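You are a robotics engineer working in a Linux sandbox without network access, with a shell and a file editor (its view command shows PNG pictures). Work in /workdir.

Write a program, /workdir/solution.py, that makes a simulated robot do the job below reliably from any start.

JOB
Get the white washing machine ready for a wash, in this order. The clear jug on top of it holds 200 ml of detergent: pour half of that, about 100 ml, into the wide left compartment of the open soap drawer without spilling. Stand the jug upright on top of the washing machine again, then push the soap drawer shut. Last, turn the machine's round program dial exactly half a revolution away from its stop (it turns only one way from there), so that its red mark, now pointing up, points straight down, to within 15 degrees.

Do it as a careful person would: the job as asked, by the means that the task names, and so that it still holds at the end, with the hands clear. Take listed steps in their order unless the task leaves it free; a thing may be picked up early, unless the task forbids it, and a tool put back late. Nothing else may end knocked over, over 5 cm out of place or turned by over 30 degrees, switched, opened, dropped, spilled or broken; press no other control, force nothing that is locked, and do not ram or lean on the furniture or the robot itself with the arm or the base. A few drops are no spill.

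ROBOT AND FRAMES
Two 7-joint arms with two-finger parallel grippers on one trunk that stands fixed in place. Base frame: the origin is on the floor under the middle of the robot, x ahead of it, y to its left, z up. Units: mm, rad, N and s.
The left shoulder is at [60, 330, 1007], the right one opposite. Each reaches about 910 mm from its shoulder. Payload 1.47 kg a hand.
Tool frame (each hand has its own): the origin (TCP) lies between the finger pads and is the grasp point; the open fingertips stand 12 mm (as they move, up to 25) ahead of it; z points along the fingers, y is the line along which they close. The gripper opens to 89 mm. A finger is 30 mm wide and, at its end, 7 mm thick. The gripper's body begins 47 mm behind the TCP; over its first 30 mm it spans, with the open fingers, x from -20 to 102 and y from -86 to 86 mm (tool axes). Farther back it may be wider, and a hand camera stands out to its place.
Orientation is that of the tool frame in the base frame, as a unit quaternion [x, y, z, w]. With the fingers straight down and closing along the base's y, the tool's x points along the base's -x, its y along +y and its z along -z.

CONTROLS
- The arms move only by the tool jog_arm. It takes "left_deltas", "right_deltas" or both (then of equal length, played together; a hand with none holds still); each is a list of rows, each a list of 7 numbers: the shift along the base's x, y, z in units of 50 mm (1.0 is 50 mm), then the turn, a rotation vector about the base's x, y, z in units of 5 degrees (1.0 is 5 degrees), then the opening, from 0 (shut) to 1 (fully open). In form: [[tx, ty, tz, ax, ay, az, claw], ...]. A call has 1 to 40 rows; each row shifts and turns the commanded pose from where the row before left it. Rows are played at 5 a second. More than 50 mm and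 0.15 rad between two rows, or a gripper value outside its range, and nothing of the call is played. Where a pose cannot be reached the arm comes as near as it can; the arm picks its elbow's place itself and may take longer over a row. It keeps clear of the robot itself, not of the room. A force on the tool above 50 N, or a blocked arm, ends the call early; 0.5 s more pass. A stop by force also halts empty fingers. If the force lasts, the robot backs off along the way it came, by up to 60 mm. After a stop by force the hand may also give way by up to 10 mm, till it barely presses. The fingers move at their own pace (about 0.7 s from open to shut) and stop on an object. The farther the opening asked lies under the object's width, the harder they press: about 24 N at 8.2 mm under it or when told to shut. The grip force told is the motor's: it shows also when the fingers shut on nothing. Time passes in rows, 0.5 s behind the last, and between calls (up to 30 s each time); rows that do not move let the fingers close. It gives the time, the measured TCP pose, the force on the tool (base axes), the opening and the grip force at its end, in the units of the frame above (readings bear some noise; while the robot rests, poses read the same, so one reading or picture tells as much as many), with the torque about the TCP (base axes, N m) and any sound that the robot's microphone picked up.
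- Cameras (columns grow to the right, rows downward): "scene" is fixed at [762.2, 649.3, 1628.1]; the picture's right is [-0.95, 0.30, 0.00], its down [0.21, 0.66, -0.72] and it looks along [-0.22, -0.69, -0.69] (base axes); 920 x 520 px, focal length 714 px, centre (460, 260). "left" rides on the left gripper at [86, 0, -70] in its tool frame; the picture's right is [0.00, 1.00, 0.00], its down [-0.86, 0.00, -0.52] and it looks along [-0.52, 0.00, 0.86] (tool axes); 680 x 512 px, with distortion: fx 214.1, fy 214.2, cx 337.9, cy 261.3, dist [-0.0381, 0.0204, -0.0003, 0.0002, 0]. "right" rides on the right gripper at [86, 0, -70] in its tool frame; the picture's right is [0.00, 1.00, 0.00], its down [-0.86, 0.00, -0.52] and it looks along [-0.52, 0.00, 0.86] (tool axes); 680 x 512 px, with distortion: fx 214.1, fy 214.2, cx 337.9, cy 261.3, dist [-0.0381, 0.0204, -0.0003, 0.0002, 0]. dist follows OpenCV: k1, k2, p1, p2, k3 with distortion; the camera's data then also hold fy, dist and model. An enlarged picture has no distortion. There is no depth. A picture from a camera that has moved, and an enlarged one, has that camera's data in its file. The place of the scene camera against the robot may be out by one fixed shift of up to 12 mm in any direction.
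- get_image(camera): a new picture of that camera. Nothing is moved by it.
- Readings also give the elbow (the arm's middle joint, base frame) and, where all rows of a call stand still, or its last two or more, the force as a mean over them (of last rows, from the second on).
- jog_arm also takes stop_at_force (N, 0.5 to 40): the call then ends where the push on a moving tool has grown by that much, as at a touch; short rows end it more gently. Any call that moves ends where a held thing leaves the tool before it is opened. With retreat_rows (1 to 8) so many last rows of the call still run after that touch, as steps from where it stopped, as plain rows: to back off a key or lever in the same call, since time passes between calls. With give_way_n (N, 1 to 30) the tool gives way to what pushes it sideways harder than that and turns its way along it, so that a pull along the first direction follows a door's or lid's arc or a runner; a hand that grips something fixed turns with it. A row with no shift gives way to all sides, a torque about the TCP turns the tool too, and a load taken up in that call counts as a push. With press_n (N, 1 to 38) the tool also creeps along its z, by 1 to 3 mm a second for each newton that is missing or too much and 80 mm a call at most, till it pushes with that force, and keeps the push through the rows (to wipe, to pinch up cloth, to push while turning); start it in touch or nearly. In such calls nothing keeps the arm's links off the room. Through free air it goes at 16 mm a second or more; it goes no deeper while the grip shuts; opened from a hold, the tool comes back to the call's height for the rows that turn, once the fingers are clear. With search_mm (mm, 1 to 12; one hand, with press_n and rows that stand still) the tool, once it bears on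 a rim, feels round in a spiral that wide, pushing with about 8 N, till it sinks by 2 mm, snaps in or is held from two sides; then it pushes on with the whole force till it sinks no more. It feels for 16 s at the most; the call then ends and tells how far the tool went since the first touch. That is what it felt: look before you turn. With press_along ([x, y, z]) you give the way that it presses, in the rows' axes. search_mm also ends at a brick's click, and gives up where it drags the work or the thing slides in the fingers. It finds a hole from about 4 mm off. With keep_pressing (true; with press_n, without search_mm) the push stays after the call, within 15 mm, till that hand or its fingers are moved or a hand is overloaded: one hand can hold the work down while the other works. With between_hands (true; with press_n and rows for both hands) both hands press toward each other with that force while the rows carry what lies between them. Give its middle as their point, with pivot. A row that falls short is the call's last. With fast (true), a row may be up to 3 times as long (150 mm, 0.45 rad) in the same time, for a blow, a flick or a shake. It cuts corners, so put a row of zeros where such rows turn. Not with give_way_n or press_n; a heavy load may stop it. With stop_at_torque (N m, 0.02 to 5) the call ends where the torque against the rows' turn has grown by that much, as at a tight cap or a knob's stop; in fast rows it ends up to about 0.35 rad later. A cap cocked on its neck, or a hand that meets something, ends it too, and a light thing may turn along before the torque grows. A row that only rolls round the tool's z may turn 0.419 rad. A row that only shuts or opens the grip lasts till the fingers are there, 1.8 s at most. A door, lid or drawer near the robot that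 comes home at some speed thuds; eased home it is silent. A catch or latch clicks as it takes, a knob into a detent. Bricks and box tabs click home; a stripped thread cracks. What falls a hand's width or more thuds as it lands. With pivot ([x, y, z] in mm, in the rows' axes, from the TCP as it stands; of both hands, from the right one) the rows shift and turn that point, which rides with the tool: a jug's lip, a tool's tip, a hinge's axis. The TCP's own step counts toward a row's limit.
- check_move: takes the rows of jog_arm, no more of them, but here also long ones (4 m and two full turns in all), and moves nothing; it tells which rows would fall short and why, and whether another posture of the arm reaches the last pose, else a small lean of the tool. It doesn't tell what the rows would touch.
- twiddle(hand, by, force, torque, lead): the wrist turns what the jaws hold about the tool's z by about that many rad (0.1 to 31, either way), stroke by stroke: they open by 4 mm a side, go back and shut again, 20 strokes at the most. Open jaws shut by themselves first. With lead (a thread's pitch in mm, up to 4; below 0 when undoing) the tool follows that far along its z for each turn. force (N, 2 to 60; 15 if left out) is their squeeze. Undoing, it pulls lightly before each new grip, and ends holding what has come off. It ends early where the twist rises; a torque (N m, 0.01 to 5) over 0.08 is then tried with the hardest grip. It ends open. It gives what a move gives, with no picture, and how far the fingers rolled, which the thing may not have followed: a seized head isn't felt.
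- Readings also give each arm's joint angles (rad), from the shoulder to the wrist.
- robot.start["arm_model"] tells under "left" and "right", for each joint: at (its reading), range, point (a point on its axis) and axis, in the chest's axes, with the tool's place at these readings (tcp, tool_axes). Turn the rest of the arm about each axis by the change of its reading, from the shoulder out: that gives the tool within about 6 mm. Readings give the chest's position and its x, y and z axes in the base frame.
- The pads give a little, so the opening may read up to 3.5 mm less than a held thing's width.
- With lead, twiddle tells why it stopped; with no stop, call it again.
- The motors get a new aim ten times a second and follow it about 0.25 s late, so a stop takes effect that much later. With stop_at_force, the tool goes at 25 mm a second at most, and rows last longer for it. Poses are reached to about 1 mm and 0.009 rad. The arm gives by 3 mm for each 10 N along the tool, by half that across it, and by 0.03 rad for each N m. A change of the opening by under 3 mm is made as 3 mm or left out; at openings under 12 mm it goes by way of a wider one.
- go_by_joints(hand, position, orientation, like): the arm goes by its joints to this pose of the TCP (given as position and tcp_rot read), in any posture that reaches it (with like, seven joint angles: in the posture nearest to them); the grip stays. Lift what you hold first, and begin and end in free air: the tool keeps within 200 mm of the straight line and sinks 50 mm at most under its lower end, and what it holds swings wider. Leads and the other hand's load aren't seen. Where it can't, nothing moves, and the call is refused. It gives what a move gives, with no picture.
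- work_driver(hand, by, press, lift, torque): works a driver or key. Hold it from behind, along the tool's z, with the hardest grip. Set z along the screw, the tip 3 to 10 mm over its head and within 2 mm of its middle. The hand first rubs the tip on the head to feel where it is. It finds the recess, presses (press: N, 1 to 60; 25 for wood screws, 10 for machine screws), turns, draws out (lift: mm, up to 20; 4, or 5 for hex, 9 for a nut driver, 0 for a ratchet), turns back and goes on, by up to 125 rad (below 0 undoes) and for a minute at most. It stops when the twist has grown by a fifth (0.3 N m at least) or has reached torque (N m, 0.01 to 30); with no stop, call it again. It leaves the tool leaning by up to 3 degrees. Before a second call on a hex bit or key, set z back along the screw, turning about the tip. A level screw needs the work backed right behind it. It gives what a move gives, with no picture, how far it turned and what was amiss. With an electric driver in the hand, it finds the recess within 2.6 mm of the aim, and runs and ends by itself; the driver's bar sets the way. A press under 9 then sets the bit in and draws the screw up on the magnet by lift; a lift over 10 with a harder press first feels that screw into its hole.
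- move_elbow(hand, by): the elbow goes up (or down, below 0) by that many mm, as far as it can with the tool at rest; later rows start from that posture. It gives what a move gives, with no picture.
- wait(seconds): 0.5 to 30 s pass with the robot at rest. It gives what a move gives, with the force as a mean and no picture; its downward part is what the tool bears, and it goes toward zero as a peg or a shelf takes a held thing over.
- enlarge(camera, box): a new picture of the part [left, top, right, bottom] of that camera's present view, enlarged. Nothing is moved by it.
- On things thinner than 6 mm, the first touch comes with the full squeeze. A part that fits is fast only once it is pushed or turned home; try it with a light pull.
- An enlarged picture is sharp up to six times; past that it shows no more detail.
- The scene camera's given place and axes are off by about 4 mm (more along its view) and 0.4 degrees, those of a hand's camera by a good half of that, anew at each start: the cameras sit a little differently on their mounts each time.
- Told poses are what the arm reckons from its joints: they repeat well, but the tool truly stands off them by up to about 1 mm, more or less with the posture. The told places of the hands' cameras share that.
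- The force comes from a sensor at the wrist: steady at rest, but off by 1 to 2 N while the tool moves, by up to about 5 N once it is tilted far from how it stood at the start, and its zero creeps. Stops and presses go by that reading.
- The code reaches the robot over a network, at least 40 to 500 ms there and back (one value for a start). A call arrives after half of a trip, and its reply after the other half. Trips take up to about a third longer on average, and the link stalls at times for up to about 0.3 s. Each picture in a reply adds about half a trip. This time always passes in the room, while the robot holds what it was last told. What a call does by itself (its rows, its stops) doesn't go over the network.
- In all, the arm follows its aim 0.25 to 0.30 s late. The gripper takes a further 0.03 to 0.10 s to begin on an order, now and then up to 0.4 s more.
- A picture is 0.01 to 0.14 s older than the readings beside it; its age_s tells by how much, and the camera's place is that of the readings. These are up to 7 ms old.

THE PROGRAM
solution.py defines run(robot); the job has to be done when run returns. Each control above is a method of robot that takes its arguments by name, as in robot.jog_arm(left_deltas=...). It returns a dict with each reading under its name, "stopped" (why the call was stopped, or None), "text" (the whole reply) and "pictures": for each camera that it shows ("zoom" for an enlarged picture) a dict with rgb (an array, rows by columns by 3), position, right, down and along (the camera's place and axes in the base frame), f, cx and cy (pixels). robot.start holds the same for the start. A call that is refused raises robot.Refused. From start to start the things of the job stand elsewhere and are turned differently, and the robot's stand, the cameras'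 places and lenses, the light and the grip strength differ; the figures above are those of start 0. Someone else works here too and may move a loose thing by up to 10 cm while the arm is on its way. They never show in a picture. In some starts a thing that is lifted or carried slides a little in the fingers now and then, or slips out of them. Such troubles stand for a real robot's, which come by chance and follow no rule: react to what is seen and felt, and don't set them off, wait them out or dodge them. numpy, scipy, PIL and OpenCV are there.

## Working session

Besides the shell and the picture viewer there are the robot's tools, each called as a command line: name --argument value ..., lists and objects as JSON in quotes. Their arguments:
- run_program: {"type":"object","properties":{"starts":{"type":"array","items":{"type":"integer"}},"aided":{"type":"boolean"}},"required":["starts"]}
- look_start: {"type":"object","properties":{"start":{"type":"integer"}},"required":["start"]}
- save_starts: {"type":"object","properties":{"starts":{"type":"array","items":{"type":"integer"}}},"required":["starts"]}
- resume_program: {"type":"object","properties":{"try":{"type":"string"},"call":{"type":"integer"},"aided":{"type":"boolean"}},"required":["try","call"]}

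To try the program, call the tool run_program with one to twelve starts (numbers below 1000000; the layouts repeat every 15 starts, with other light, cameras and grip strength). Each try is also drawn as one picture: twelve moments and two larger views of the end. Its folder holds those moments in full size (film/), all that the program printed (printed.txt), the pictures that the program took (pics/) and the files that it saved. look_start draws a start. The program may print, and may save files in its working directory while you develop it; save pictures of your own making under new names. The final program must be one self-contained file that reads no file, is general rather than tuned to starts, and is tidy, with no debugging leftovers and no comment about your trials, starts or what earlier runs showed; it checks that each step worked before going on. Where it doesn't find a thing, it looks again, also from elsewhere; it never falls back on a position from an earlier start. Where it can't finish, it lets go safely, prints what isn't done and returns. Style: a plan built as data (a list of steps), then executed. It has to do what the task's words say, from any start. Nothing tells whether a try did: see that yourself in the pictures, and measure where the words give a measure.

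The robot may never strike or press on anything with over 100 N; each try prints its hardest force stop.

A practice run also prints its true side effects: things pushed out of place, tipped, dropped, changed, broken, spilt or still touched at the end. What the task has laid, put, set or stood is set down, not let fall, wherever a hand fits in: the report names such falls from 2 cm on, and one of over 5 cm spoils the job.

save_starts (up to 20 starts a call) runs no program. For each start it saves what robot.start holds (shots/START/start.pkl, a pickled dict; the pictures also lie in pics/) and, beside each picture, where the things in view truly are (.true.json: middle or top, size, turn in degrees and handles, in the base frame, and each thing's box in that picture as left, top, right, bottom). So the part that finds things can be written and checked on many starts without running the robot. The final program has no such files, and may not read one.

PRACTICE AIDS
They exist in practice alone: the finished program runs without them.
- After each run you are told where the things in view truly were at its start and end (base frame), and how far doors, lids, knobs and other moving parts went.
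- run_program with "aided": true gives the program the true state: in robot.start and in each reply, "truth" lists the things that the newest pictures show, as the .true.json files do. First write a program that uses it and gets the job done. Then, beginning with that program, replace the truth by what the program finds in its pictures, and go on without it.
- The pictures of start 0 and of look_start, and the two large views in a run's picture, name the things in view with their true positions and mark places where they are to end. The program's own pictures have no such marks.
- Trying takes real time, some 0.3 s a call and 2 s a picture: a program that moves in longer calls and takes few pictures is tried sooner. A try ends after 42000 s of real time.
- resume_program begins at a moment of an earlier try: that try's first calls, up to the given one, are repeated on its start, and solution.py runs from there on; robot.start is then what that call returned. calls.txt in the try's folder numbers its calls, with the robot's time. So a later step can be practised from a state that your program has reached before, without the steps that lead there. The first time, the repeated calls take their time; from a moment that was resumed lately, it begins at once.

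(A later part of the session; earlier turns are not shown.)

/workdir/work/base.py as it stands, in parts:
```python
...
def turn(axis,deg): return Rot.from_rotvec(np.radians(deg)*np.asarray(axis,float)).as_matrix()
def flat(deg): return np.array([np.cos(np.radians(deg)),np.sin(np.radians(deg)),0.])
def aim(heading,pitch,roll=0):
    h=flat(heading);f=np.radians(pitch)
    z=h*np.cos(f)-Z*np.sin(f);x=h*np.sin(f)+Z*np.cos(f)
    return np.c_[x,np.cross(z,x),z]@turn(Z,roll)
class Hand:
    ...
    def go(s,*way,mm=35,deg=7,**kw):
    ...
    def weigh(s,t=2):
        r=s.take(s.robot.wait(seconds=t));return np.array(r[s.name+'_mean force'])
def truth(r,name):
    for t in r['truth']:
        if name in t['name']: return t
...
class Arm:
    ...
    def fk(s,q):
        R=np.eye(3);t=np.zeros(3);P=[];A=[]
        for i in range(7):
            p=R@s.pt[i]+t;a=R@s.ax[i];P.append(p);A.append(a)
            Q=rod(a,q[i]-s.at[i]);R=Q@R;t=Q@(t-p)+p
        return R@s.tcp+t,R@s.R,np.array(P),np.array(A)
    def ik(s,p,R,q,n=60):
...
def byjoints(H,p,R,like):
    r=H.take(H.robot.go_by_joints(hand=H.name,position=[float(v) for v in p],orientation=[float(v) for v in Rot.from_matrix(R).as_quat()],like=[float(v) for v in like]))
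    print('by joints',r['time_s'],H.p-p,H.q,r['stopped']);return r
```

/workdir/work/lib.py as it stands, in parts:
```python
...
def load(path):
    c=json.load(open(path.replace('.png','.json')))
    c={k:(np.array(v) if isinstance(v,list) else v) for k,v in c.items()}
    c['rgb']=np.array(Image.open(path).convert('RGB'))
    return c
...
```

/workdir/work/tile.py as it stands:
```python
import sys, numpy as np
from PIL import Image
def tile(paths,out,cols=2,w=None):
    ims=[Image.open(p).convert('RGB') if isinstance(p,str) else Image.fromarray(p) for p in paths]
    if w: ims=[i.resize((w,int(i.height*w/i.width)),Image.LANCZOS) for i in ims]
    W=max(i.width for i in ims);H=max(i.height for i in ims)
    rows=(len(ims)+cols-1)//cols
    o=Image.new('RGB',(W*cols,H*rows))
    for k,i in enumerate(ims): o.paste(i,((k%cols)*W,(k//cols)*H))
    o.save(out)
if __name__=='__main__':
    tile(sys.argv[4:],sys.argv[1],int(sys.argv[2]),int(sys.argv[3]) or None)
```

resume_program --try "004_start11" --call 27 --aided true

```text
start 11: the program ran to its end; ended at 171 s after 59 calls; force stops 0; side effects: jug tipped; jug is still touched; picture: runs/005_start11/film.png
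truly, at the start (base frame, mm): water jug middle [733.0, 54.0, 925.0], turned 85.0 degrees; washing machine soap drawer middle [487.0, 135.0, 770.0], slid to 160.0 (shut 0.0, open 200.0); washing machine top top [845.0, -50.0, 850.0], turned -90.0 degrees; washing machine program dial middle [556.0, -45.0, 776.0], turned to 0.0 degrees (shut 0.0, open 315.0); washing machine power button middle [564.0, -200.0, 760.0], slid to -0.0 (shut 0.0, open 2.0); towel warmer button middle [732.0, 400.0, 868.0], slid to -0.0 (shut 0.0, open 3.0)
truly, at the end (base frame, mm): water jug middle [490.0, 295.0, 865.0], turned 95.0 degrees; washing machine soap drawer middle [487.0, 135.0, 770.0], slid to 160.0 (shut 0.0, open 200.0); washing machine top top [845.0, -50.0, 850.0], turned -90.0 degrees; washing machine program dial middle [556.0, -45.0, 776.0], turned to 0.0 degrees (shut 0.0, open 315.0); towel warmer button middle [732.0, 400.0, 868.0], slid to -0.0 (shut 0.0, open 3.0); lid middle [680.0, 680.0, 930.0], turned -90.0 degrees; pill bottle middle [680.0, 680.0, 888.0], turned -90.0 degrees
truly, parts that move: washing machine soap drawer slides from 0 (shut) to 200 (open) mm: 160 at the start, 160 to 160 on the way, 160 at the end; washing machine program dial turns from 0 (shut) to 315 (open) degrees: 0 at the start, 0 to 0 on the way, 0 at the end; washing machine power button slides from 0 (shut) to 2 (open) mm: -0 at the start, -0 to -0 on the way, -0 at the end; towel warmer button slides from 0 (shut) to 3 (open) mm: -0 at the start, -0 to -0 on the way, -0 at the end; small spray bottle trigger turns from 0 (shut) to 20 (open) degrees: -0 at the start, -0 to -0 on the way, -0 at the end; towel warmer lid turns from 0 (shut) to 95 (open) degrees: -0 at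 the start, -0 to -0 on the way, -0 at the end
  0.91 -0.02  2.2 ] F [ 0.2  0.2 -3.2] T [-0.1   0.05 -0.02] gap 12.0 27.6 []
TILT 72 [ 0.2   0.   -3.07] [ 0.18  0.04 -3.02] [ 0.14  0.07 -3.03] [-0.1   0.08 -0.03]
{'name': 'water jug', 'centre': [490.0, 286.0, 885.0], 'size': [150.0, 101.0, 150.0], 'yaw': 98.0, 'tilt': 72, 'foot_top_z': [788.0, 981.0]}
t=136.2 err [-0.7  -0.35  0.52] [ 0.08 -0.1  -0.03] q [ 2.06  1.93 -1.59  1.69  0.92 -0.    2.23] F [-0.3  0.  -2.9] T [-0.11  0.1  -0.02] gap 12.0 28.1 []
TILT 73 [-0.05 -0.05 -2.79] [-0.05 -0.03 -2.78] [-0.06 -0.04 -2.72] [-0.13  0.12  0.  ]
t=144.5 err [ 0.8   0.49 -0.07] [-0.06  0.12 -0.07] q [ 2.05  1.93 -1.59  1.69  0.92 -0.    2.24] F [-0.1  0.  -3. ] T [-0.12  0.08 -0.01] gap 12.0 27.9 []
TILT 74 [-0.11  0.03 -2.98] [-0.08  0.02 -2.98] [-0.02  0.06 -2.99] [-0.12  0.08 -0.01]
t=153.0 err [-0.2  -0.44 -0.42] [ 0.32 -0.03 -0.02] q [ 2.06  1.95 -1.59  1.7   0.94 -0.    2.26] F [-0.2  0.  -3. ] T [-0.1   0.09 -0.02] gap 12.0 27.5 []
TILT 75 [-0.24  0.12 -2.8 ] [-0.25  0.09 -2.7 ] [-0.21  0.07 -2.75] [-0.1   0.08 -0.03]
{'name': 'water jug', 'centre': [491.0, 284.0, 890.0], 'size': [150.0, 101.0, 150.0], 'yaw': 101.0, 'tilt': 76, 'foot_top_z': [796.0, 983.0]}
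t=163.5 err [-0.1  0.   0.3] [ 0.17 -0.18 -0.31] q [ 2.02  1.86 -1.56  1.59  0.81  0.05  2.07] F [-0.1  0.2 -2.6] T [-0.06  0.1  -0.03] gap 12.0 28.3 []
60 [-0.15  0.11 -2.5 ] [-0.11  0.11 -2.45]
[{'name': 'water jug', 'centre': [490.0, 295.0, 865.0], 'size': [150.0, 101.0, 150.0], 'yaw': 95.0, 'tilt': 61, 'foot_top_z': [761.0, 969.0]}, {'name': 'washing machine soap drawer', 'centre': [487.0, 135.0, 770.0], 'handles': [[382.0, 140.0, 751.0]], 'moves': 'slides', 'axis': [-1.0, 0.0, 0.0], 'now': 160.0, 'shut_open': [0.0, 200.0]}, {'name': 'washing machine top', 'top': [845.0, -50.0, 850.0], 'size': [580.0, 530.0], 'yaw': -90.0}, {'name': 'washing machine program dial', 'centre': [556.0, -45.0, 776.0], 'handles': [[554.0, -45.0, 776.0]], 'moves': 'turns', 'axis': [1.0, 0.0, 0.0], 'pivot': [566.0, -45.0, 776.0], 'now': 0.0, 'shut_open': [0.0, 315.0]}, {'name': 'towel warmer button', 'centre': [732.0, 400.0, 868.0], 'handles': [[729.0, 400.0, 868.0]], 'moves': 'slides', 'axis': [1.0, 0.0, 0.0], 'now': -0.0, 'shut_open': [0.0, 3.0]}, {'name': 'lid', 'centre': [680.0, 680.0, 930.0], 'size': [44.0, 44.0, 18.0], 'yaw': -90.0, 'tilt': 0, 'foot_top_z': [921.0, 939.0]}, {'name': 'pill bottle', 'centre': [680.0, 680.0, 888.0], 'size': [52.0, 52.0, 96.0], 'yaw': -90.0, 'tilt': 0, 'foot_top_z': [840.0, 936.0]}]
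```

```bash
cd /workdir; d=$(ls -d runs/* | tail -1); grep -v '^t=' $d/printed.txt | cut -c1-200; python3 work/tile.py work/t.png 3 600 $d/pics/*zoom.png
```

```text
60 [-0.3  -0.25 -3.02]
TILT 62 [-0.07 -0.27 -3.49] [-0.05 -0.27 -3.46] [-0.05 -0.26 -3.5 ] [-0.03  0.01  0.03]
TILT 64 [ 0.07  0.28 -3.06] [ 0.03  0.27 -3.07] [ 0.    0.27 -3.04] [-0.07  0.07 -0.04]
TILT 66 [-0.17 -0.17 -3.08] [-0.13 -0.17 -3.08] [-0.15 -0.16 -3.07] [-0.07  0.07  0.01]
{'name': 'water jug', 'centre': [491.0, 292.0, 874.0], 'size': [150.0, 101.0, 150.0], 'yaw': 97.0, 'tilt': 66, 'foot_top_z': [773.0, 975.0]}
TILT 67 [-0.14  0.21 -3.29] [-0.11  0.22 -3.23] [-0.09  0.19 -3.21] [-0.07  0.06 -0.02]
TILT 68 [ 0.02  0.07 -2.88] [ 0.05  0.05 -2.84] [ 0.06  0.05 -2.8 ] [-0.09  0.11 -0.01]
{'name': 'water jug', 'centre': [490.0, 290.0, 878.0], 'size': [150.0, 101.0, 150.0], 'yaw': 97.0, 'tilt': 68, 'foot_top_z': [779.0, 977.0]}
TILT 69 [ 0.17  0.01 -3.07] [ 0.14  0.   -3.13] [ 0.12  0.01 -3.13] [-0.08  0.07  0.  ]
TILT 70 [ 0.07 -0.07 -3.15] [ 0.07 -0.05 -3.13] [ 0.07 -0.08 -3.1 ] [-0.08  0.06  0.01]
{'name': 'water jug', 'centre': [491.0, 288.0, 881.0], 'size': [150.0, 101.0, 150.0], 'yaw': 99.0, 'tilt': 70, 'foot_top_z': [783.0, 979.0]}
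TILT 71 [-0.12  0.09 -3.02] [-0.12  0.09 -3.  ] [-0.1   0.11 -3.02] [-0.09  0.08 -0.02]
TILT 72 [ 0.2   0.   -3.07] [ 0.18  0.04 -3.02] [ 0.14  0.07 -3.03] [-0.1   0.08 -0.03]
{'name': 'water jug', 'centre': [490.0, 286.0, 885.0], 'size': [150.0, 101.0, 150.0], 'yaw': 98.0, 'tilt': 72, 'foot_top_z': [788.0, 981.0]}
TILT 73 [-0.05 -0.05 -2.79] [-0.05 -0.03 -2.78] [-0.06 -0.04 -2.72] [-0.13  0.12  0.  ]
TILT 74 [-0.11  0.03 -2.98] [-0.08  0.02 -2.98] [-0.02  0.06 -2.99] [-0.12  0.08 -0.01]
TILT 75 [-0.24  0.12 -2.8 ] [-0.25  0.09 -2.7 ] [-0.21  0.07 -2.75] [-0.1   0.08 -0.03]
{'name': 'water jug', 'centre': [491.0, 284.0, 890.0], 'size': [150.0, 101.0, 150.0], 'yaw': 101.0, 'tilt': 76, 'foot_top_z': [796.0, 983.0]}
60 [-0.15  0.11 -2.5 ] [-0.11  0.11 -2.45]
[{'name': 'water jug', 'centre': [490.0, 295.0, 865.0], 'size': [150.0, 101.0, 150.0], 'yaw': 95.0, 'tilt': 61, 'foot_top_z': [761.0, 969.0]}, {'name': 'washing machine soap drawer', 'centre': [487.0,
```

View /workdir/work/t.png

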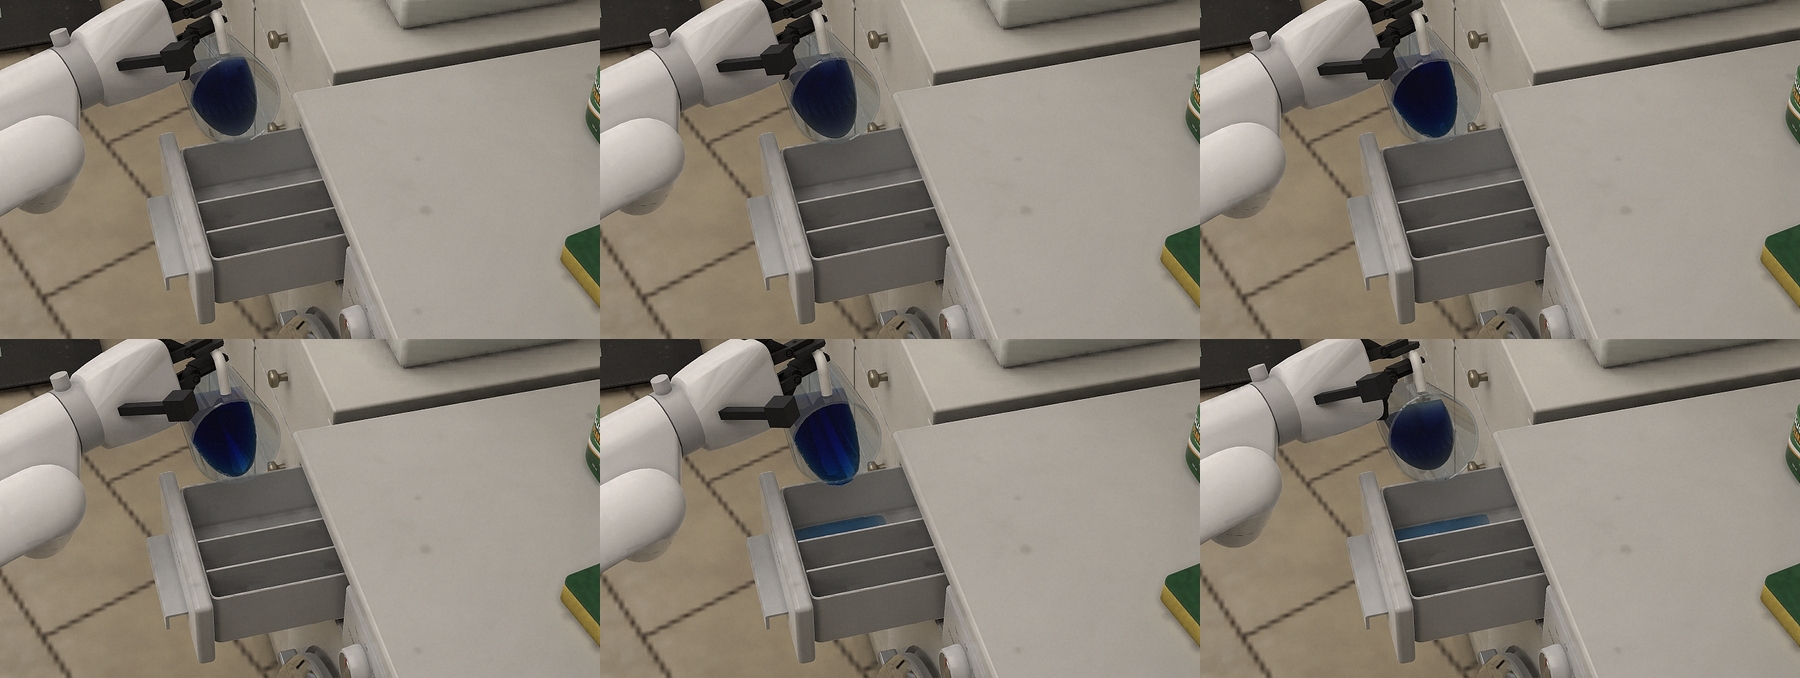

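```bash
cd /workdir; sed -n 15,24p runs/003_start0/calls.txt; cat work/base.py > solution.py; cat >> solution.py <<'E'
def run(robot):
    L=Hand(robot,'left')
    p0,R0=L.p.copy(),L.R.copy()
    def jt():
        t=truth(robot.get_image(camera='left'),'jug');print('     ',t['centre'],t['yaw'],t['tilt'])
    L.go((p0+30*Z,R0),mm=15);jt()
    p1=np.array([538,192,983.]);v=Rot.from_rotvec([0,0,-np.radians(93)])
    pa=p0+30*Z
    for k in range(1,9):
        L.go((pa+(p1-pa)*k/8,turn(Z,-93*k/8)@R0),mm=15,deg=4);jt()
E
```

```text
15 33.0 s wait
16 35.9 s wait
17 36.3 s get_image
18 37.0 s get_image
19 43.5 s jog_arm
20 44.0 s get_image
21 47.2 s wait
22 48.4 s jog_arm
23 48.8 s get_image
24 52.0 s wait
```

resume_program --try "003_start0" --call 18 --aided true

```text
start 0: the program ran to its end; ended at 57 s after 18 calls; force stops 0; side effects: jug is still touched; picture: runs/006_start0/film.png
truly, at the start (base frame, mm): water jug middle [816.0, 8.0, 925.0], turned -177.0 degrees; washing machine soap drawer middle [537.0, 35.0, 770.0], slid to 160.0 (shut 0.0, open 200.0); washing machine top top [895.0, -150.0, 850.0], turned -90.0 degrees; washing machine program dial middle [606.0, -145.0, 776.0], turned to 0.0 degrees (shut 0.0, open 315.0); washing machine power button middle [614.0, -300.0, 760.0], slid to -0.0 (shut 0.0, open 2.0)
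truly, at the end (base frame, mm): water jug middle [541.0, 126.0, 944.0], turned 93.0 degrees; washing machine soap drawer middle [537.0, 35.0, 770.0], slid to 160.0 (shut 0.0, open 200.0); washing machine top top [895.0, -150.0, 850.0], turned -90.0 degrees; washing machine program dial middle [606.0, -145.0, 776.0], turned to 0.0 degrees (shut 0.0, open 315.0); towel warmer button middle [782.0, 300.0, 868.0], slid to -0.0 (shut 0.0, open 3.0); washing machine power button middle [614.0, -300.0, 760.0], slid to -0.0 (shut 0.0, open 2.0); small spray bottle trigger middle [950.0, 30.0, 1030.0], turned to -0.0 degrees (shut 0.0, open 20.0); towel warmer lid middle [939.0, 390.0, 1021.0], turned to -0.0 degrees (shut 0.0, open 95.0)
truly, parts that move: washing machine soap drawer slides from 0 (shut) to 200 (open) mm: 160 at the start, 160 to 160 on the way, 160 at the end; washing machine program dial turns from 0 (shut) to 315 (open) degrees: 0 at the start, 0 to 0 on the way, 0 at the end; washing machine power button slides from 0 (shut) to 2 (open) mm: -0 at the start, -0 to -0 on the way, -0 at the end; towel warmer button slides from 0 (shut) to 3 (open) mm: -0 at the start, -0 to -0 on the way, -0 at the end; small spray bottle trigger turns from 0 (shut) to 20 (open) degrees: -0 at the start, -0 to -0 on the way, -0 at the end; towel warmer lid turns from 0 (shut) to 95 (open) degrees: -0 at the start, -0 to -0 on the way, -0 at the end
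t=38.7 err [ 0.   0.4 -0.4] [0. 0. 0.] q [-1.91 -0.86  2.11  1.63 -0.61  0.03  1.43] F [ 1.  -0.2 -1.9] T [-0.03  0.54  0.04] gap 11.6 24.0 []
      [816.0, 7.0, 974.0] -177.0 1
t=40.9 err [-0.14  0.04  1.18] [-0.17 -0.17 -0.14] q [-1.86 -0.84  1.97  1.83 -0.7  -0.34  1.41] F [ 0.5 -0.1 -0.1] T [0.06 0.27 0.04] gap 11.6 23.8 []
      [786.0, 16.0, 947.0] 170.0 25
t=43.1 err [ 0.12 -0.83 -0.15] [-0.2  -0.4  -0.25] q [-1.92 -0.8   1.95  1.96 -0.73 -0.65  1.25] F [ 1.1 -0.9 -0.2] T [0.07 0.18 0.05] gap 11.6 23.4 []
      [757.0, 26.0, 946.0] 159.0 24
t=45.4 err [-0.21  0.21  0.02] [ 0.24 -0.19  0.36] q [-2.03 -0.76  1.96  2.   -0.86 -0.92  1.17] F [ 0.3 -0.5  1.6] T [0.12 0.13 0.05] gap 11.6 23.9 []
      [725.0, 40.0, 946.0] 149.0 24
t=47.6 err [ 0.35  0.75 -0.1 ] [ 0.13 -0.04 -0.01] q [-2.18 -0.77  2.    1.97 -1.   -1.18  1.1 ] F [0.1 0.1 2.5] T [ 0.03  0.1  -0.06] gap 11.6 23.8 []
      [691.0, 53.0, 946.0] 137.0 24
t=49.8 err [-0.09 -0.21 -0.23] [ 0.01  0.22 -0.04] q [-2.33 -0.81  2.03  1.9  -1.13 -1.41  1.03] F [ 1.4 -1.1  1.2] T [ 0.1   0.04 -0.01] gap 11.6 23.9 []
      [656.0, 68.0, 946.0] 127.0 24
t=52.1 err [ 0.17  0.03 -0.25] [ 0.23  0.52 -0.37] q [-2.52 -0.81  2.14  1.79 -1.3  -1.56  0.94] F [ 1.7 -1.3 -1.7] T [ 0.24  0.16 -0.11] gap 11.6 23.7 []
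      [619.0, 84.0, 946.0] 116.0 24
t=54.3 err [ 0.14 -0.54 -0.58] [0.4  0.28 0.15] q [-2.7  -0.8   2.3   1.69 -1.49 -1.65  0.85] F [ 1.1 -1.3 -3. ] T [ 0.32  0.11 -0.09] gap 11.6 23.9 []
      [582.0, 103.0, 947.0] 105.0 23
t=56.5 err [-0.2  0.3  1. ] [-0.53 -0.64  0.04] q [-2.99 -0.76  2.65  1.56 -1.78 -1.66  0.78] F [ 1.1 -1.1 -3.1] T [ 0.31  0.06 -0.14] gap 11.6 23.9 []
      [541.0, 126.0, 944.0] 93.0 26
```

```bash
cd /workdir; d=$(ls -d runs/* | tail -1); cat $d/printed.txt | cut -c1-200
```

```text
t=38.7 err [ 0.   0.4 -0.4] [0. 0. 0.] q [-1.91 -0.86  2.11  1.63 -0.61  0.03  1.43] F [ 1.  -0.2 -1.9] T [-0.03  0.54  0.04] gap 11.6 24.0 []
      [816.0, 7.0, 974.0] -177.0 1
t=40.9 err [-0.14  0.04  1.18] [-0.17 -0.17 -0.14] q [-1.86 -0.84  1.97  1.83 -0.7  -0.34  1.41] F [ 0.5 -0.1 -0.1] T [0.06 0.27 0.04] gap 11.6 23.8 []
      [786.0, 16.0, 947.0] 170.0 25
t=43.1 err [ 0.12 -0.83 -0.15] [-0.2  -0.4  -0.25] q [-1.92 -0.8   1.95  1.96 -0.73 -0.65  1.25] F [ 1.1 -0.9 -0.2] T [0.07 0.18 0.05] gap 11.6 23.4 []
      [757.0, 26.0, 946.0] 159.0 24
t=45.4 err [-0.21  0.21  0.02] [ 0.24 -0.19  0.36] q [-2.03 -0.76  1.96  2.   -0.86 -0.92  1.17] F [ 0.3 -0.5  1.6] T [0.12 0.13 0.05] gap 11.6 23.9 []
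      [725.0, 40.0, 946.0] 149.0 24
t=47.6 err [ 0.35  0.75 -0.1 ] [ 0.13 -0.04 -0.01] q [-2.18 -0.77  2.    1.97 -1.   -1.18  1.1 ] F [0.1 0.1 2.5] T [ 0.03  0.1  -0.06] gap 11.6 23.8 []
      [691.0, 53.0, 946.0] 137.0 24
t=49.8 err [-0.09 -0.21 -0.23] [ 0.01  0.22 -0.04] q [-2.33 -0.81  2.03  1.9  -1.13 -1.41  1.03] F [ 1.4 -1.1  1.2] T [ 0.1   0.04 -0.01] gap 11.6 23.9 []
      [656.0, 68.0, 946.0] 127.0 24
t=52.1 err [ 0.17  0.03 -0.25] [ 0.23  0.52 -0.37] q [-2.52 -0.81  2.14  1.79 -1.3  -1.56  0.94] F [ 1.7 -1.3 -1.7] T [ 0.24  0.16 -0.11] gap 11.6 23.7 []
      [619.0, 84.0, 946.0] 116.0 24
t=54.3 err [ 0.14 -0.54 -0.58] [0.4  0.28 0.15] q [-2.7  -0.8   2.3   1.69 -1.49 -1.65  0.85] F [ 1.1 -1.3 -3. ] T [ 0.32  0.11 -0.09] gap 11.6 23.9 []
      [582.0, 103.0, 947.0] 105.0 23
t=56.5 err [-0.2  0.3  1. ] [-0.53 -0.64  0.04] q [-2.99 -0.76  2.65  1.56 -1.78 -1.66  0.78] F [ 1.1 -1.1 -3.1] T [ 0.31  0.06 -0.14] gap 11.6 23.9 []
      [541.0, 126.0, 944.0] 93.0 26
```

```bash
cd /workdir; cat > work/ikfit.py <<'E'
import sys; sys.path.insert(0,'work')
from base import *
M=pickle.load(open('shots/0/start.pkl','rb'))['arm_model']
S={'left':[[[0.09,-0.82,0.15,2.52,-0.14,0.68,0.36],[-1.61,-0.93,1.89,1.89,-0.52,-0.06,1.49],[-1.87,-1.02,2.04,1.66,-0.48,-0.06,1.46]],
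 [[-1.91,-0.86,2.11,1.63,-0.61,0.03,1.43],[-1.86,-0.84,1.97,1.83,-0.7,-0.34,1.41],[-1.92,-0.8,1.95,1.96,-0.73,-0.65,1.25],[-2.03,-0.76,1.96,2.,-0.86,-0.92,1.17],[-2.18,-0.77,2.,1.97,-1.,-1.18,1.1],[-2.33,-0.81,2.03,1.9,-1.13,-1.41,1.03],[-2.52,-0.81,2.14,1.79,-1.3,-1.56,0.94],[-2.7,-0.8,2.3,1.69,-1.49,-1.65,0.85]]],
 'right':[[[1.81,0.98,-1.38,1.82,0.26,0.07,0.78],[1.6,1.16,-1.21,1.7,0.31,-0.04,0.86],[1.36,1.27,-1.15,1.4,0.3,0.,0.89],[1.35,1.23,-1.14,1.4,0.29,0.02,0.86],[1.99,1.3,-1.4,1.53,0.29,0.38,1.07],[1.92,1.45,-1.47,1.4,0.46,0.26,1.49],[1.98,1.72,-1.54,1.56,0.73,0.05,1.95],[1.99,1.81,-1.55,1.58,0.78,0.02,2.04],[2.06,1.95,-1.59,1.7,0.94,0,2.26]]]}
for h in S:
    A=Arm(M[h])
    for seq in S[h]:
        for a,b in zip(seq,seq[1:]):
            q=np.array(a);p0,R0,_,_=A.fk(q);p1,R1,P,Ax=A.fk(np.array(b));v=Rot.from_matrix(R1@R0.T).as_rotvec()
            for k in range(1,21): q,ok=A.ik(p0+(p1-p0)*k/20,Rot.from_rotvec(v*k/20).as_matrix()@R0,q)
            print(h,np.array(b)-q,'elbow',P[3].round(),A.fk(q)[2][3].round())
E
python3 work/ikfit.py
```

```text
left [-0.    0.01 -0.   -0.01 -0.05  0.    0.05] elbow [ 119.   87. 1169.] [ 118.   86. 1167.]
left [ 0.   -0.   -0.    0.    0.01 -0.   -0.01] elbow [ 182.   93. 1140.] [ 182.   94. 1140.]
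left [ 0.   -0.   -0.   -0.   -0.01 -0.    0.01] elbow [ 172.  122. 1187.] [ 172.  122. 1188.]
left [-0.01  0.03  0.04  0.01  0.02  0.02 -0.06] elbow [ 182.  136. 1197.] [ 182.  130. 1191.]
left [-0.  0.  0.  0. -0.  0. -0.] elbow [ 199.  158. 1206.] [ 199.  157. 1205.]
left [-0.  0.  0.  0. -0.  0. -0.] elbow [ 225.  177. 1202.] [ 225.  177. 1202.]
left [ 0. -0. -0. -0.  0. -0.  0.] elbow [ 251.  197. 1192.] [ 251.  197. 1192.]
left [-0.04  0.06  0.08  0.01 -0.05  0.06 -0.02] elbow [ 274.  231. 1189.] [ 277.  219. 1178.]
left [-0.01  0.01  0.01  0.   -0.01  0.01 -0.  ] elbow [ 289.  265. 1186.] [ 289.  263. 1185.]
right [ 0.  0. -0. -0.  0.  0. -0.] elbow [ 101.  -53. 1107.] [ 101.  -53. 1107.]
right [-0. -0.  0. -0. -0. -0.  0.] elbow [ 167.  -60. 1073.] [ 167.  -60. 1073.]
right [ 0.  0. -0. -0.  0.  0. -0.] elbow [ 169.  -64. 1084.] [ 169.  -64. 1084.]
right [-0.   -0.01  0.   -0.   -0.02 -0.    0.01] elbow [  -9.  -49. 1077.] [  -9.  -49. 1075.]
right [-0.   -0.01  0.01  0.   -0.02 -0.    0.01] elbow [   9.  -38. 1037.] [   9.  -38. 1035.]
right [ 0. -0.  0.  0. -0. -0.  0.] elbow [ -7. -44. 962.] [ -7. -44. 962.]
right [-0.  0. -0. -0.  0.  0. -0.] elbow [ -8. -49. 937.] [ -8. -49. 937.]
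right [-0.    0.   -0.   -0.    0.01  0.   -0.01] elbow [-22. -65. 899.] [-22. -65. 900.]
```

```bash
cd /workdir; tail -2 runs/005_start11/calls.txt; cat work/base.py > solution.py; cat >> solution.py <<'E'
def run(robot):
    L=Hand(robot,'right');O=Hand(robot,'left');A=Arm(robot.start['arm_model']['left'])
    lip0=np.array([491,192.5,836.5]);p0,R0=L.p.copy(),L.R.copy()
    def pose(t,dz=0):
        Q=turn(X,t-60);return lip0+[0,0,dz]+Q@(p0-lip0),Q@R0
    p=np.array([640,60,1060.]);R=aim(-60,60)
    R=aim(-60,70)@turn(Z,120)
    for R in [aim(-30,60),]:
        q,ok=A.ik(p,R,[1.2,-0.5,-1,1.5,0,1,0]);print(q,ok)
    p=np.array([560,20,1130.]);R=aim(-60,65)
    q,ok=A.ik(p,R,[-0.3,0.5,1,1.5,0,1,0]);print(q,ok)
    byjoints(O,p,R,q)
    robot.get_image(camera='left')
    robot.get_image(camera='right')
    L.go(pose(74),mm=4,deg=1.5)
    robot.get_image(camera='right')
    L.go(pose(79),mm=4,deg=0.8)
    for i in range(3):
        robot.enlarge(camera='scene',box=[400,220,560,340]);robot.enlarge(camera='left',box=[150,150,350,330])
    L.weigh(5);robot.get_image(camera='right')
    L.go(pose(60),mm=4,deg=1.5)
    L.go(pose(30,100),pose(0,220),mm=10,deg=2)
    robot.get_image(camera='right')
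    L.go((L.p+[0,120,0],L.R),mm=15)
    robot.enlarge(camera='left',box=[150,150,350,330])
E
```

```text
85 171.0 s wait
86 171.2 s enlarge
```

resume_program --try "005_start11" --call 86 --aided true

```text
start 11: the program ran to its end; ended at 202 s after 19 calls; force stops 0; side effects: jug is still touched; picture: runs/007_start11/film.png
truly, at the start (base frame, mm): water jug middle [733.0, 54.0, 925.0], turned 85.0 degrees; washing machine soap drawer middle [487.0, 135.0, 770.0], slid to 160.0 (shut 0.0, open 200.0); washing machine top top [845.0, -50.0, 850.0], turned -90.0 degrees; washing machine program dial middle [556.0, -45.0, 776.0], turned to 0.0 degrees (shut 0.0, open 315.0); washing machine power button middle [564.0, -200.0, 760.0], slid to -0.0 (shut 0.0, open 2.0); towel warmer button middle [732.0, 400.0, 868.0], slid to -0.0 (shut 0.0, open 3.0)
truly, at the end (base frame, mm): water jug middle [490.0, 339.0, 982.0], turned 93.0 degrees; washing machine soap drawer middle [487.0, 135.0, 770.0], slid to 160.0 (shut 0.0, open 200.0); washing machine top top [845.0, -50.0, 850.0], turned -90.0 degrees; washing machine program dial middle [556.0, -45.0, 776.0], turned to 0.0 degrees (shut 0.0, open 315.0); towel warmer button middle [732.0, 400.0, 868.0], slid to -0.0 (shut 0.0, open 3.0); lid middle [680.0, 680.0, 930.0], turned -90.0 degrees; pill bottle middle [680.0, 680.0, 888.0], turned -90.0 degrees; small spray bottle trigger middle [900.0, 130.0, 1030.0], turned to -0.0 degrees (shut 0.0, open 20.0); sponge middle [800.0, -100.0, 866.0]; small spray bottle middle [900.0, 100.0, 962.0], turned -90.0 degrees; towel warmer lid middle [889.0, 490.0, 1021.0], turned to -0.0 degrees (shut 0.0, open 95.0); washing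 machine power button middle [564.0, -200.0, 760.0], slid to -0.0 (shut 0.0, open 2.0); towel warmer middle [890.0, 490.0, 925.0], turned -90.0 degrees
truly, parts that move: washing machine soap drawer slides from 0 (shut) to 200 (open) mm: 160 at the start, 160 to 160 on the way, 160 at the end; washing machine program dial turns from 0 (shut) to 315 (open) degrees: 0 at the start, 0 to 0 on the way, 0 at the end; washing machine power button slides from 0 (shut) to 2 (open) mm: -0 at the start, -0 to -0 on the way, -0 at the end; towel warmer button slides from 0 (shut) to 3 (open) mm: -0 at the start, -0 to -0 on the way, -0 at the end; small spray bottle trigger turns from 0 (shut) to 20 (open) degrees: -0 at the start, -0 to -0 on the way, -0 at the end; towel warmer lid turns from 0 (shut) to 95 (open) degrees: -0 at the start, -0 to -0 on the way, -0 at the end
[ 1.33  0.32 -1.03  1.74  0.5   0.75 -0.41] True
[-0.58  0.2   1.18  1.61  0.02  1.06 -0.5 ] True
by joints 174.8 [-0.4 -0.3  0.2] [-0.54  0.18  1.13  1.61  0.04  1.07 -0.51] None
t=178.3 err [-0.4   0.31 -0.83] [-0.53  0.21  0.2 ] q [ 2.06  1.93 -1.59  1.69  0.93  0.    2.23] F [-0.1  0.2 -2.6] T [-0.1   0.11 -0.04] gap 12.0 28.0 []
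t=181.1 err [ 1.   -0.65  0.39] [ 0.18 -0.06  0.14] q [ 2.06  2.04 -1.66  1.69  1.16  0.06  2.2 ] F [ 0.2 -0.2 -2.6] T [-0.14  0.1   0.04] gap 12.0 27.7 []
t=192.6 err [-0.5  0.3 -1. ] [ 0.03 -0.2  -0.29] q [ 2.02  1.89 -1.58  1.58  0.84  0.07  2.06] F [-0.1 -0.1 -2.4] T [-0.06  0.11  0.03] gap 12.0 28.0 []
t=199.5 err [-0.6  -1.3  -0.55] [-0.39  0.22 -0.17] q [ 1.92  1.35 -1.42  1.31  0.32  0.52  1.09] F [ 0.3 -0.1 -2.8] T [0.22 0.11 0.02] gap 12.0 28.4 []
t=201.6 err [ -0.4 -48.1   1.1] [0.14 0.11 0.39] q [ 1.43  1.45 -1.39  0.36  0.26  0.97  1.24] F [-0.6 -0.1 -2.1] T [0.2  0.12 0.  ] gap 12.0 27.7 ['right hand out of reach, approached as far as the arm can: row 5 (row 5: the arm is stretched; short by 3.0 mm and 0.0 rad)']
```

```bash
cd /workdir; d=$(ls -d runs/* | tail -1); ls $d/pics/*.png | xargs -n1 basename | tr '\n' ' '
```

```text
112_zoom.png 114_left.png 115_right.png 117_right.png 120_zoom.png 121_zoom.png 122_zoom.png 123_zoom.png 124_zoom.png 125_zoom.png 127_right.png 131_right.png 133_zoom.png 
```

```bash
cd /workdir; d=runs/007_start11/pics; python3 work/tile.py work/t.png 3 600 $d/{120_zoom,121_zoom,133_zoom,117_right,127_right,131_right}.png
```

```text
(no output)
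```

View /workdir/work/t.png

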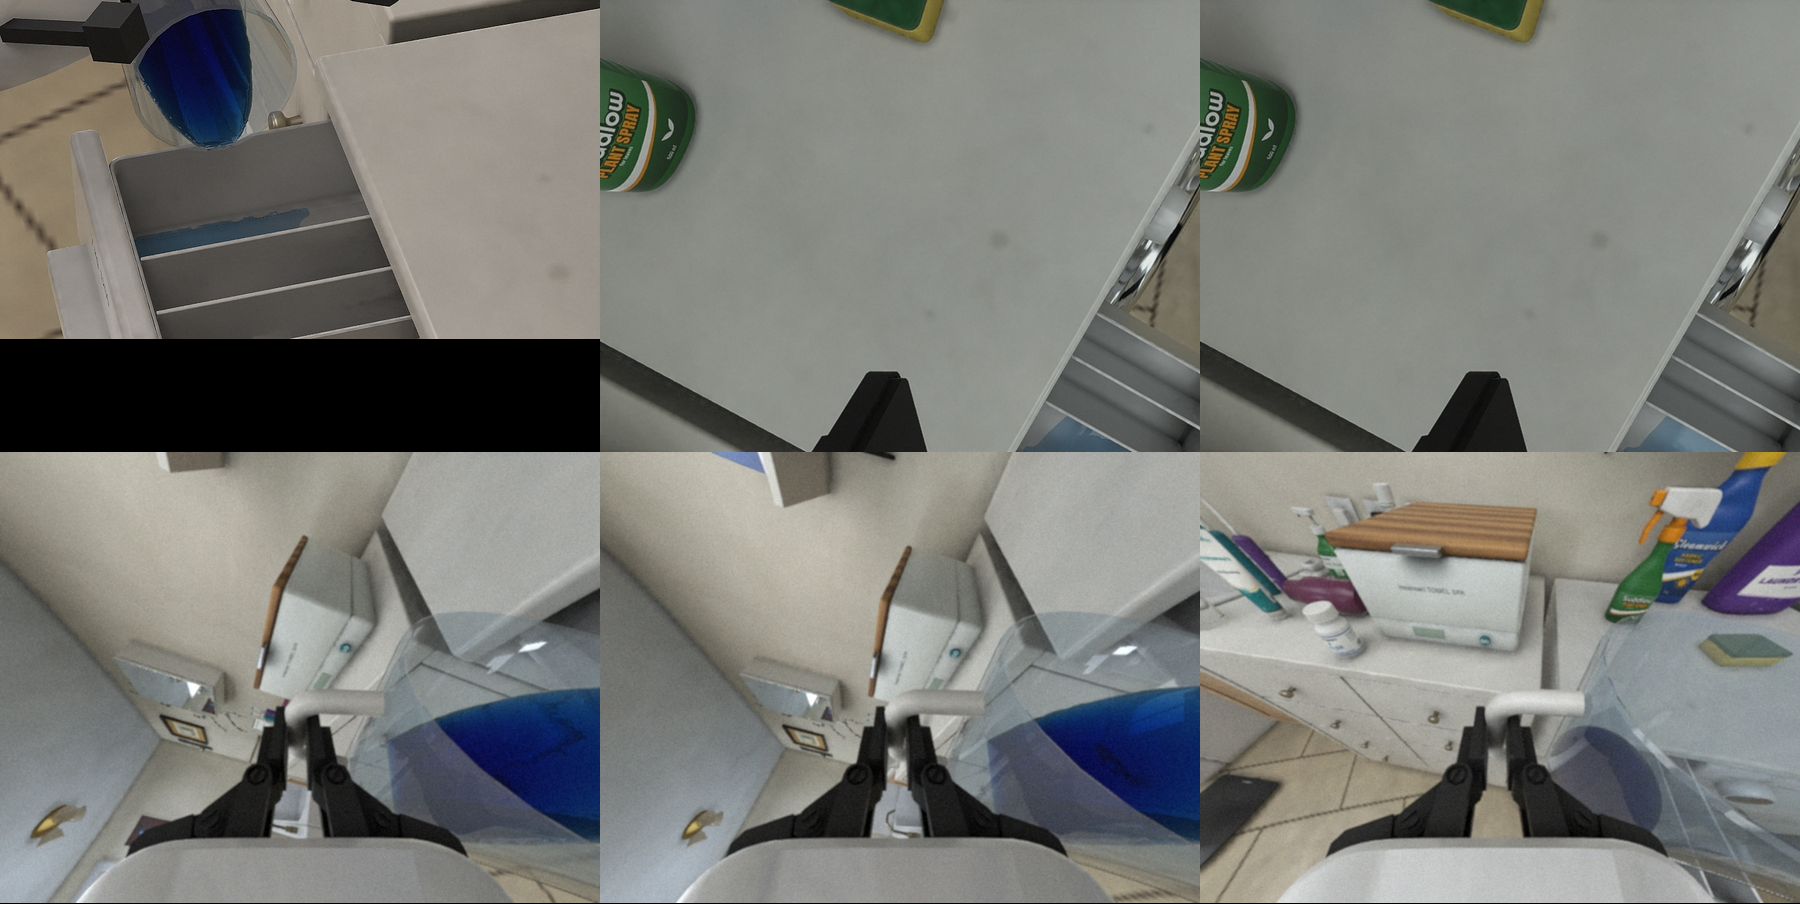

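```bash
cd /workdir; cat >> work/base.py <<'E'
def proj(c,P):
    P=np.asarray(P,float)-c['position']
    x=P@c['right'];y=P@c['down'];z=P@c['along']
    x=x/z;y=y/z
    d=c.get('dist')
    if d is not None:
        r2=x*x+y*y;k=1+d[0]*r2+d[1]*r2*r2
        x,y=x*k,y*k
    return np.stack([c['cx']+c['f']*x,c['cy']+c.get('fy',c['f'])*y],-1)
def zoom(robot,cam,P,rad):
    c=robot.get_image(camera=cam)['pictures'][cam]
    u=proj(c,P);r=rad*c['f']/((P-c['position'])@c['along'])
    H,W=c['rgb'].shape[:2]
    b=[int(max(0,u[0]-r)),int(max(0,u[1]-r)),int(min(W,u[0]+r)),int(min(H,u[1]+r))]
    return robot.enlarge(camera=cam,box=b)
E
cat work/base.py > solution.py; cat >> solution.py <<'E'
def run(robot):
    H=Hand(robot,'right');O=Hand(robot,'left');A=Arm(robot.start['arm_model']['right'])
    t=truth(robot.start,'jug');top=truth(robot.start,'top')['top'];xf,ym=top[0]-279,top[1]
    yaw=t['yaw'];ax=np.array([*t['centre'][:2],850.])-24.5*flat(yaw)
    O.go((np.array([300,450,1150.]),O.R))
    p=np.array([560,20,1000.]);R=aim(30,50)
    q,ok=A.ik(p,R,[0.3,0.5,0,1.5,0,1,0]);print(q,ok)
    byjoints(H,p,R,q)
    zoom(robot,'right',np.array([xf-80,ym+180,800.]),130)
    zoom(robot,'right',ax+70*Z,110)
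    H.go((np.array([430,35,900.]),aim(0,25)))
    zoom(robot,'right',np.array([xf-80,ym+180,800.]),130)
    H.go((np.array([480,-100,1000.]),aim(60,25)))
    zoom(robot,'right',np.array([xf-80,ym+180,800.]),130)
    H.claw=0
    H.go((np.array([600,-140,1000.]),aim(40,15)),(np.array([680,-140,960.]),aim(40,10,80)),(np.array([720,-140,915.]),aim(40,10,80)))
    zoom(robot,'right',ax+70*Z,110)
    zoom(robot,'right',ax+20*Z,55)
    H.go((np.array([680,-140,1000.]),aim(40,10,80)),(np.array([450,-200,1000.]),aim(10,10,0)))
    H.claw=1
    H.go((np.array([480,-145,776.]),aim(0,0,0)))
    zoom(robot,'right',np.array([xf-10,ym+5,776.]),50)
    zoom(robot,'right',np.array([xf-80,ym+100,776.]),100)
E
```

```text
(no output)
```

run_program --starts '[0]' --aided true

```text
start 0: the program ran to its end; ended at 35 s after 23 calls; force stops 0; side effects: none; picture: runs/008_start0/film.png
truly, at the start (base frame, mm): water jug middle [816.0, 8.0, 925.0], turned -177.0 degrees; washing machine soap drawer middle [537.0, 35.0, 770.0], slid to 160.0 (shut 0.0, open 200.0); washing machine top top [895.0, -150.0, 850.0], turned -90.0 degrees; washing machine program dial middle [606.0, -145.0, 776.0], turned to 0.0 degrees (shut 0.0, open 315.0); washing machine power button middle [614.0, -300.0, 760.0], slid to -0.0 (shut 0.0, open 2.0)
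truly, at the end (base frame, mm): water jug middle [816.0, 8.0, 925.0], turned -177.0 degrees; washing machine soap drawer middle [537.0, 35.0, 770.0], slid to 160.0 (shut 0.0, open 200.0); washing machine top top [895.0, -150.0, 850.0], turned -90.0 degrees; washing machine program dial middle [606.0, -145.0, 776.0], turned to 0.0 degrees (shut 0.0, open 315.0); washing machine power button middle [614.0, -300.0, 760.0], slid to -0.0 (shut 0.0, open 2.0); washing machine start button middle [614.0, -405.0, 760.0], slid to -0.0 (shut 0.0, open 2.0); washing machine door middle [613.0, -152.0, 442.0], turned to 0.0 degrees (shut 0.0, open 130.0); sponge middle [850.0, -200.0, 866.0]
truly, parts that move: washing machine soap drawer slides from 0 (shut) to 200 (open) mm: 160 at the start, 160 to 160 on the way, 160 at the end; washing machine program dial turns from 0 (shut) to 315 (open) degrees: 0 at the start, 0 to 0 on the way, 0 at the end; washing machine power button slides from 0 (shut) to 2 (open) mm: -0 at the start, -0 to -0 on the way, -0 at the end; towel warmer button slides from 0 (shut) to 3 (open) mm: -0 at the start, -0 to -0 on the way, -0 at the end; small spray bottle trigger turns from 0 (shut) to 20 (open) degrees: -0 at the start, -0 to -0 on the way, -0 at the end; washing machine start button slides from 0 (shut) to 2 (open) mm: -0 at the start, -0 to -0 on the way, -0 at the end; washing machine door turns from 0 (shut) to 130 (open) degrees: 0 at the start, 0 to 0 on the way, 0 at the end
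t=2.6 err [-0.7  0.6  0.3] [-0.23 -0.11  0.  ] q [ 0.9  -1.02 -0.59  2.02 -0.55  1.99 -2.82] F [ 0.1 -0.2  0.5] T [0.02 0.01 0.  ] gap 88.7 0.0 []
[ 0.52  0.09  0.08  2.15 -0.26  0.21  0.31] True
by joints 6.9 [0.2 0.5 0. ] [ 0.51  0.09  0.09  2.15 -0.28  0.21  0.33] None
t=11.7 err [ 0.6 -1.4  0.6] [ 0.35 -0.09  0.09] q [ 0.96  0.15  0.11  2.37 -1.71  0.94  2.45] F [ 0.8 -0.7  1. ] T [0.03 0.14 0.06] gap 88.7 0.0 []
t=16.7 err [-0.8  0.8 -1.2] [-0.33 -0.11 -0.05] q [ 1.82 -0.86 -1.43  2.24 -3.08 -0.21  2.09] F [ 0.9  0.2 -1.9] T [ 0.19 -0.07  0.09] gap 88.7 0.0 []
t=22.7 err [ 0.7  0.1 -0.1] [-0.04 -0.12  0.06] q [ 2.18 -1.81 -1.66  1.74 -2.48  0.17  2.07] F [ 0.6  0.3 -1.1] T [ 0.06 -0.1   0.01] gap 0.0 17.4 []
t=30.0 err [-0.8 -0.1  0.8] [ 0.31 -0.2  -0.17] q [ 1.29 -1.19 -1.11  3.02 -2.66  0.97  1.86] F [ 0.4 -0.1  0.6] T [-0.02  0.09  0.03] gap 0.0 17.5 []
t=32.3 err [ 0.4  0.4 -0.2] [ 0.   -0.    0.16] q [ 2.83 -1.06 -2.4   2.66 -3.04  2.08  2.56] F [0.2 0.2 0.5] T [-0.01  0.08 -0.03] gap 88.7 0.0 []
```

```bash
cd /workdir; d=$(ls -d runs/* | tail -1); ls $d/pics/*zoom.png | xargs -n1 basename | tr '\n' ' '; python3 work/tile.py work/t.png 3 0 $(ls $d/pics/*zoom.png | sed -n '1p;3,7p')
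```

```text
005_zoom.png 007_zoom.png 011_zoom.png 014_zoom.png 019_zoom.png 021_zoom.png 026_zoom.png 028_zoom.png 
```

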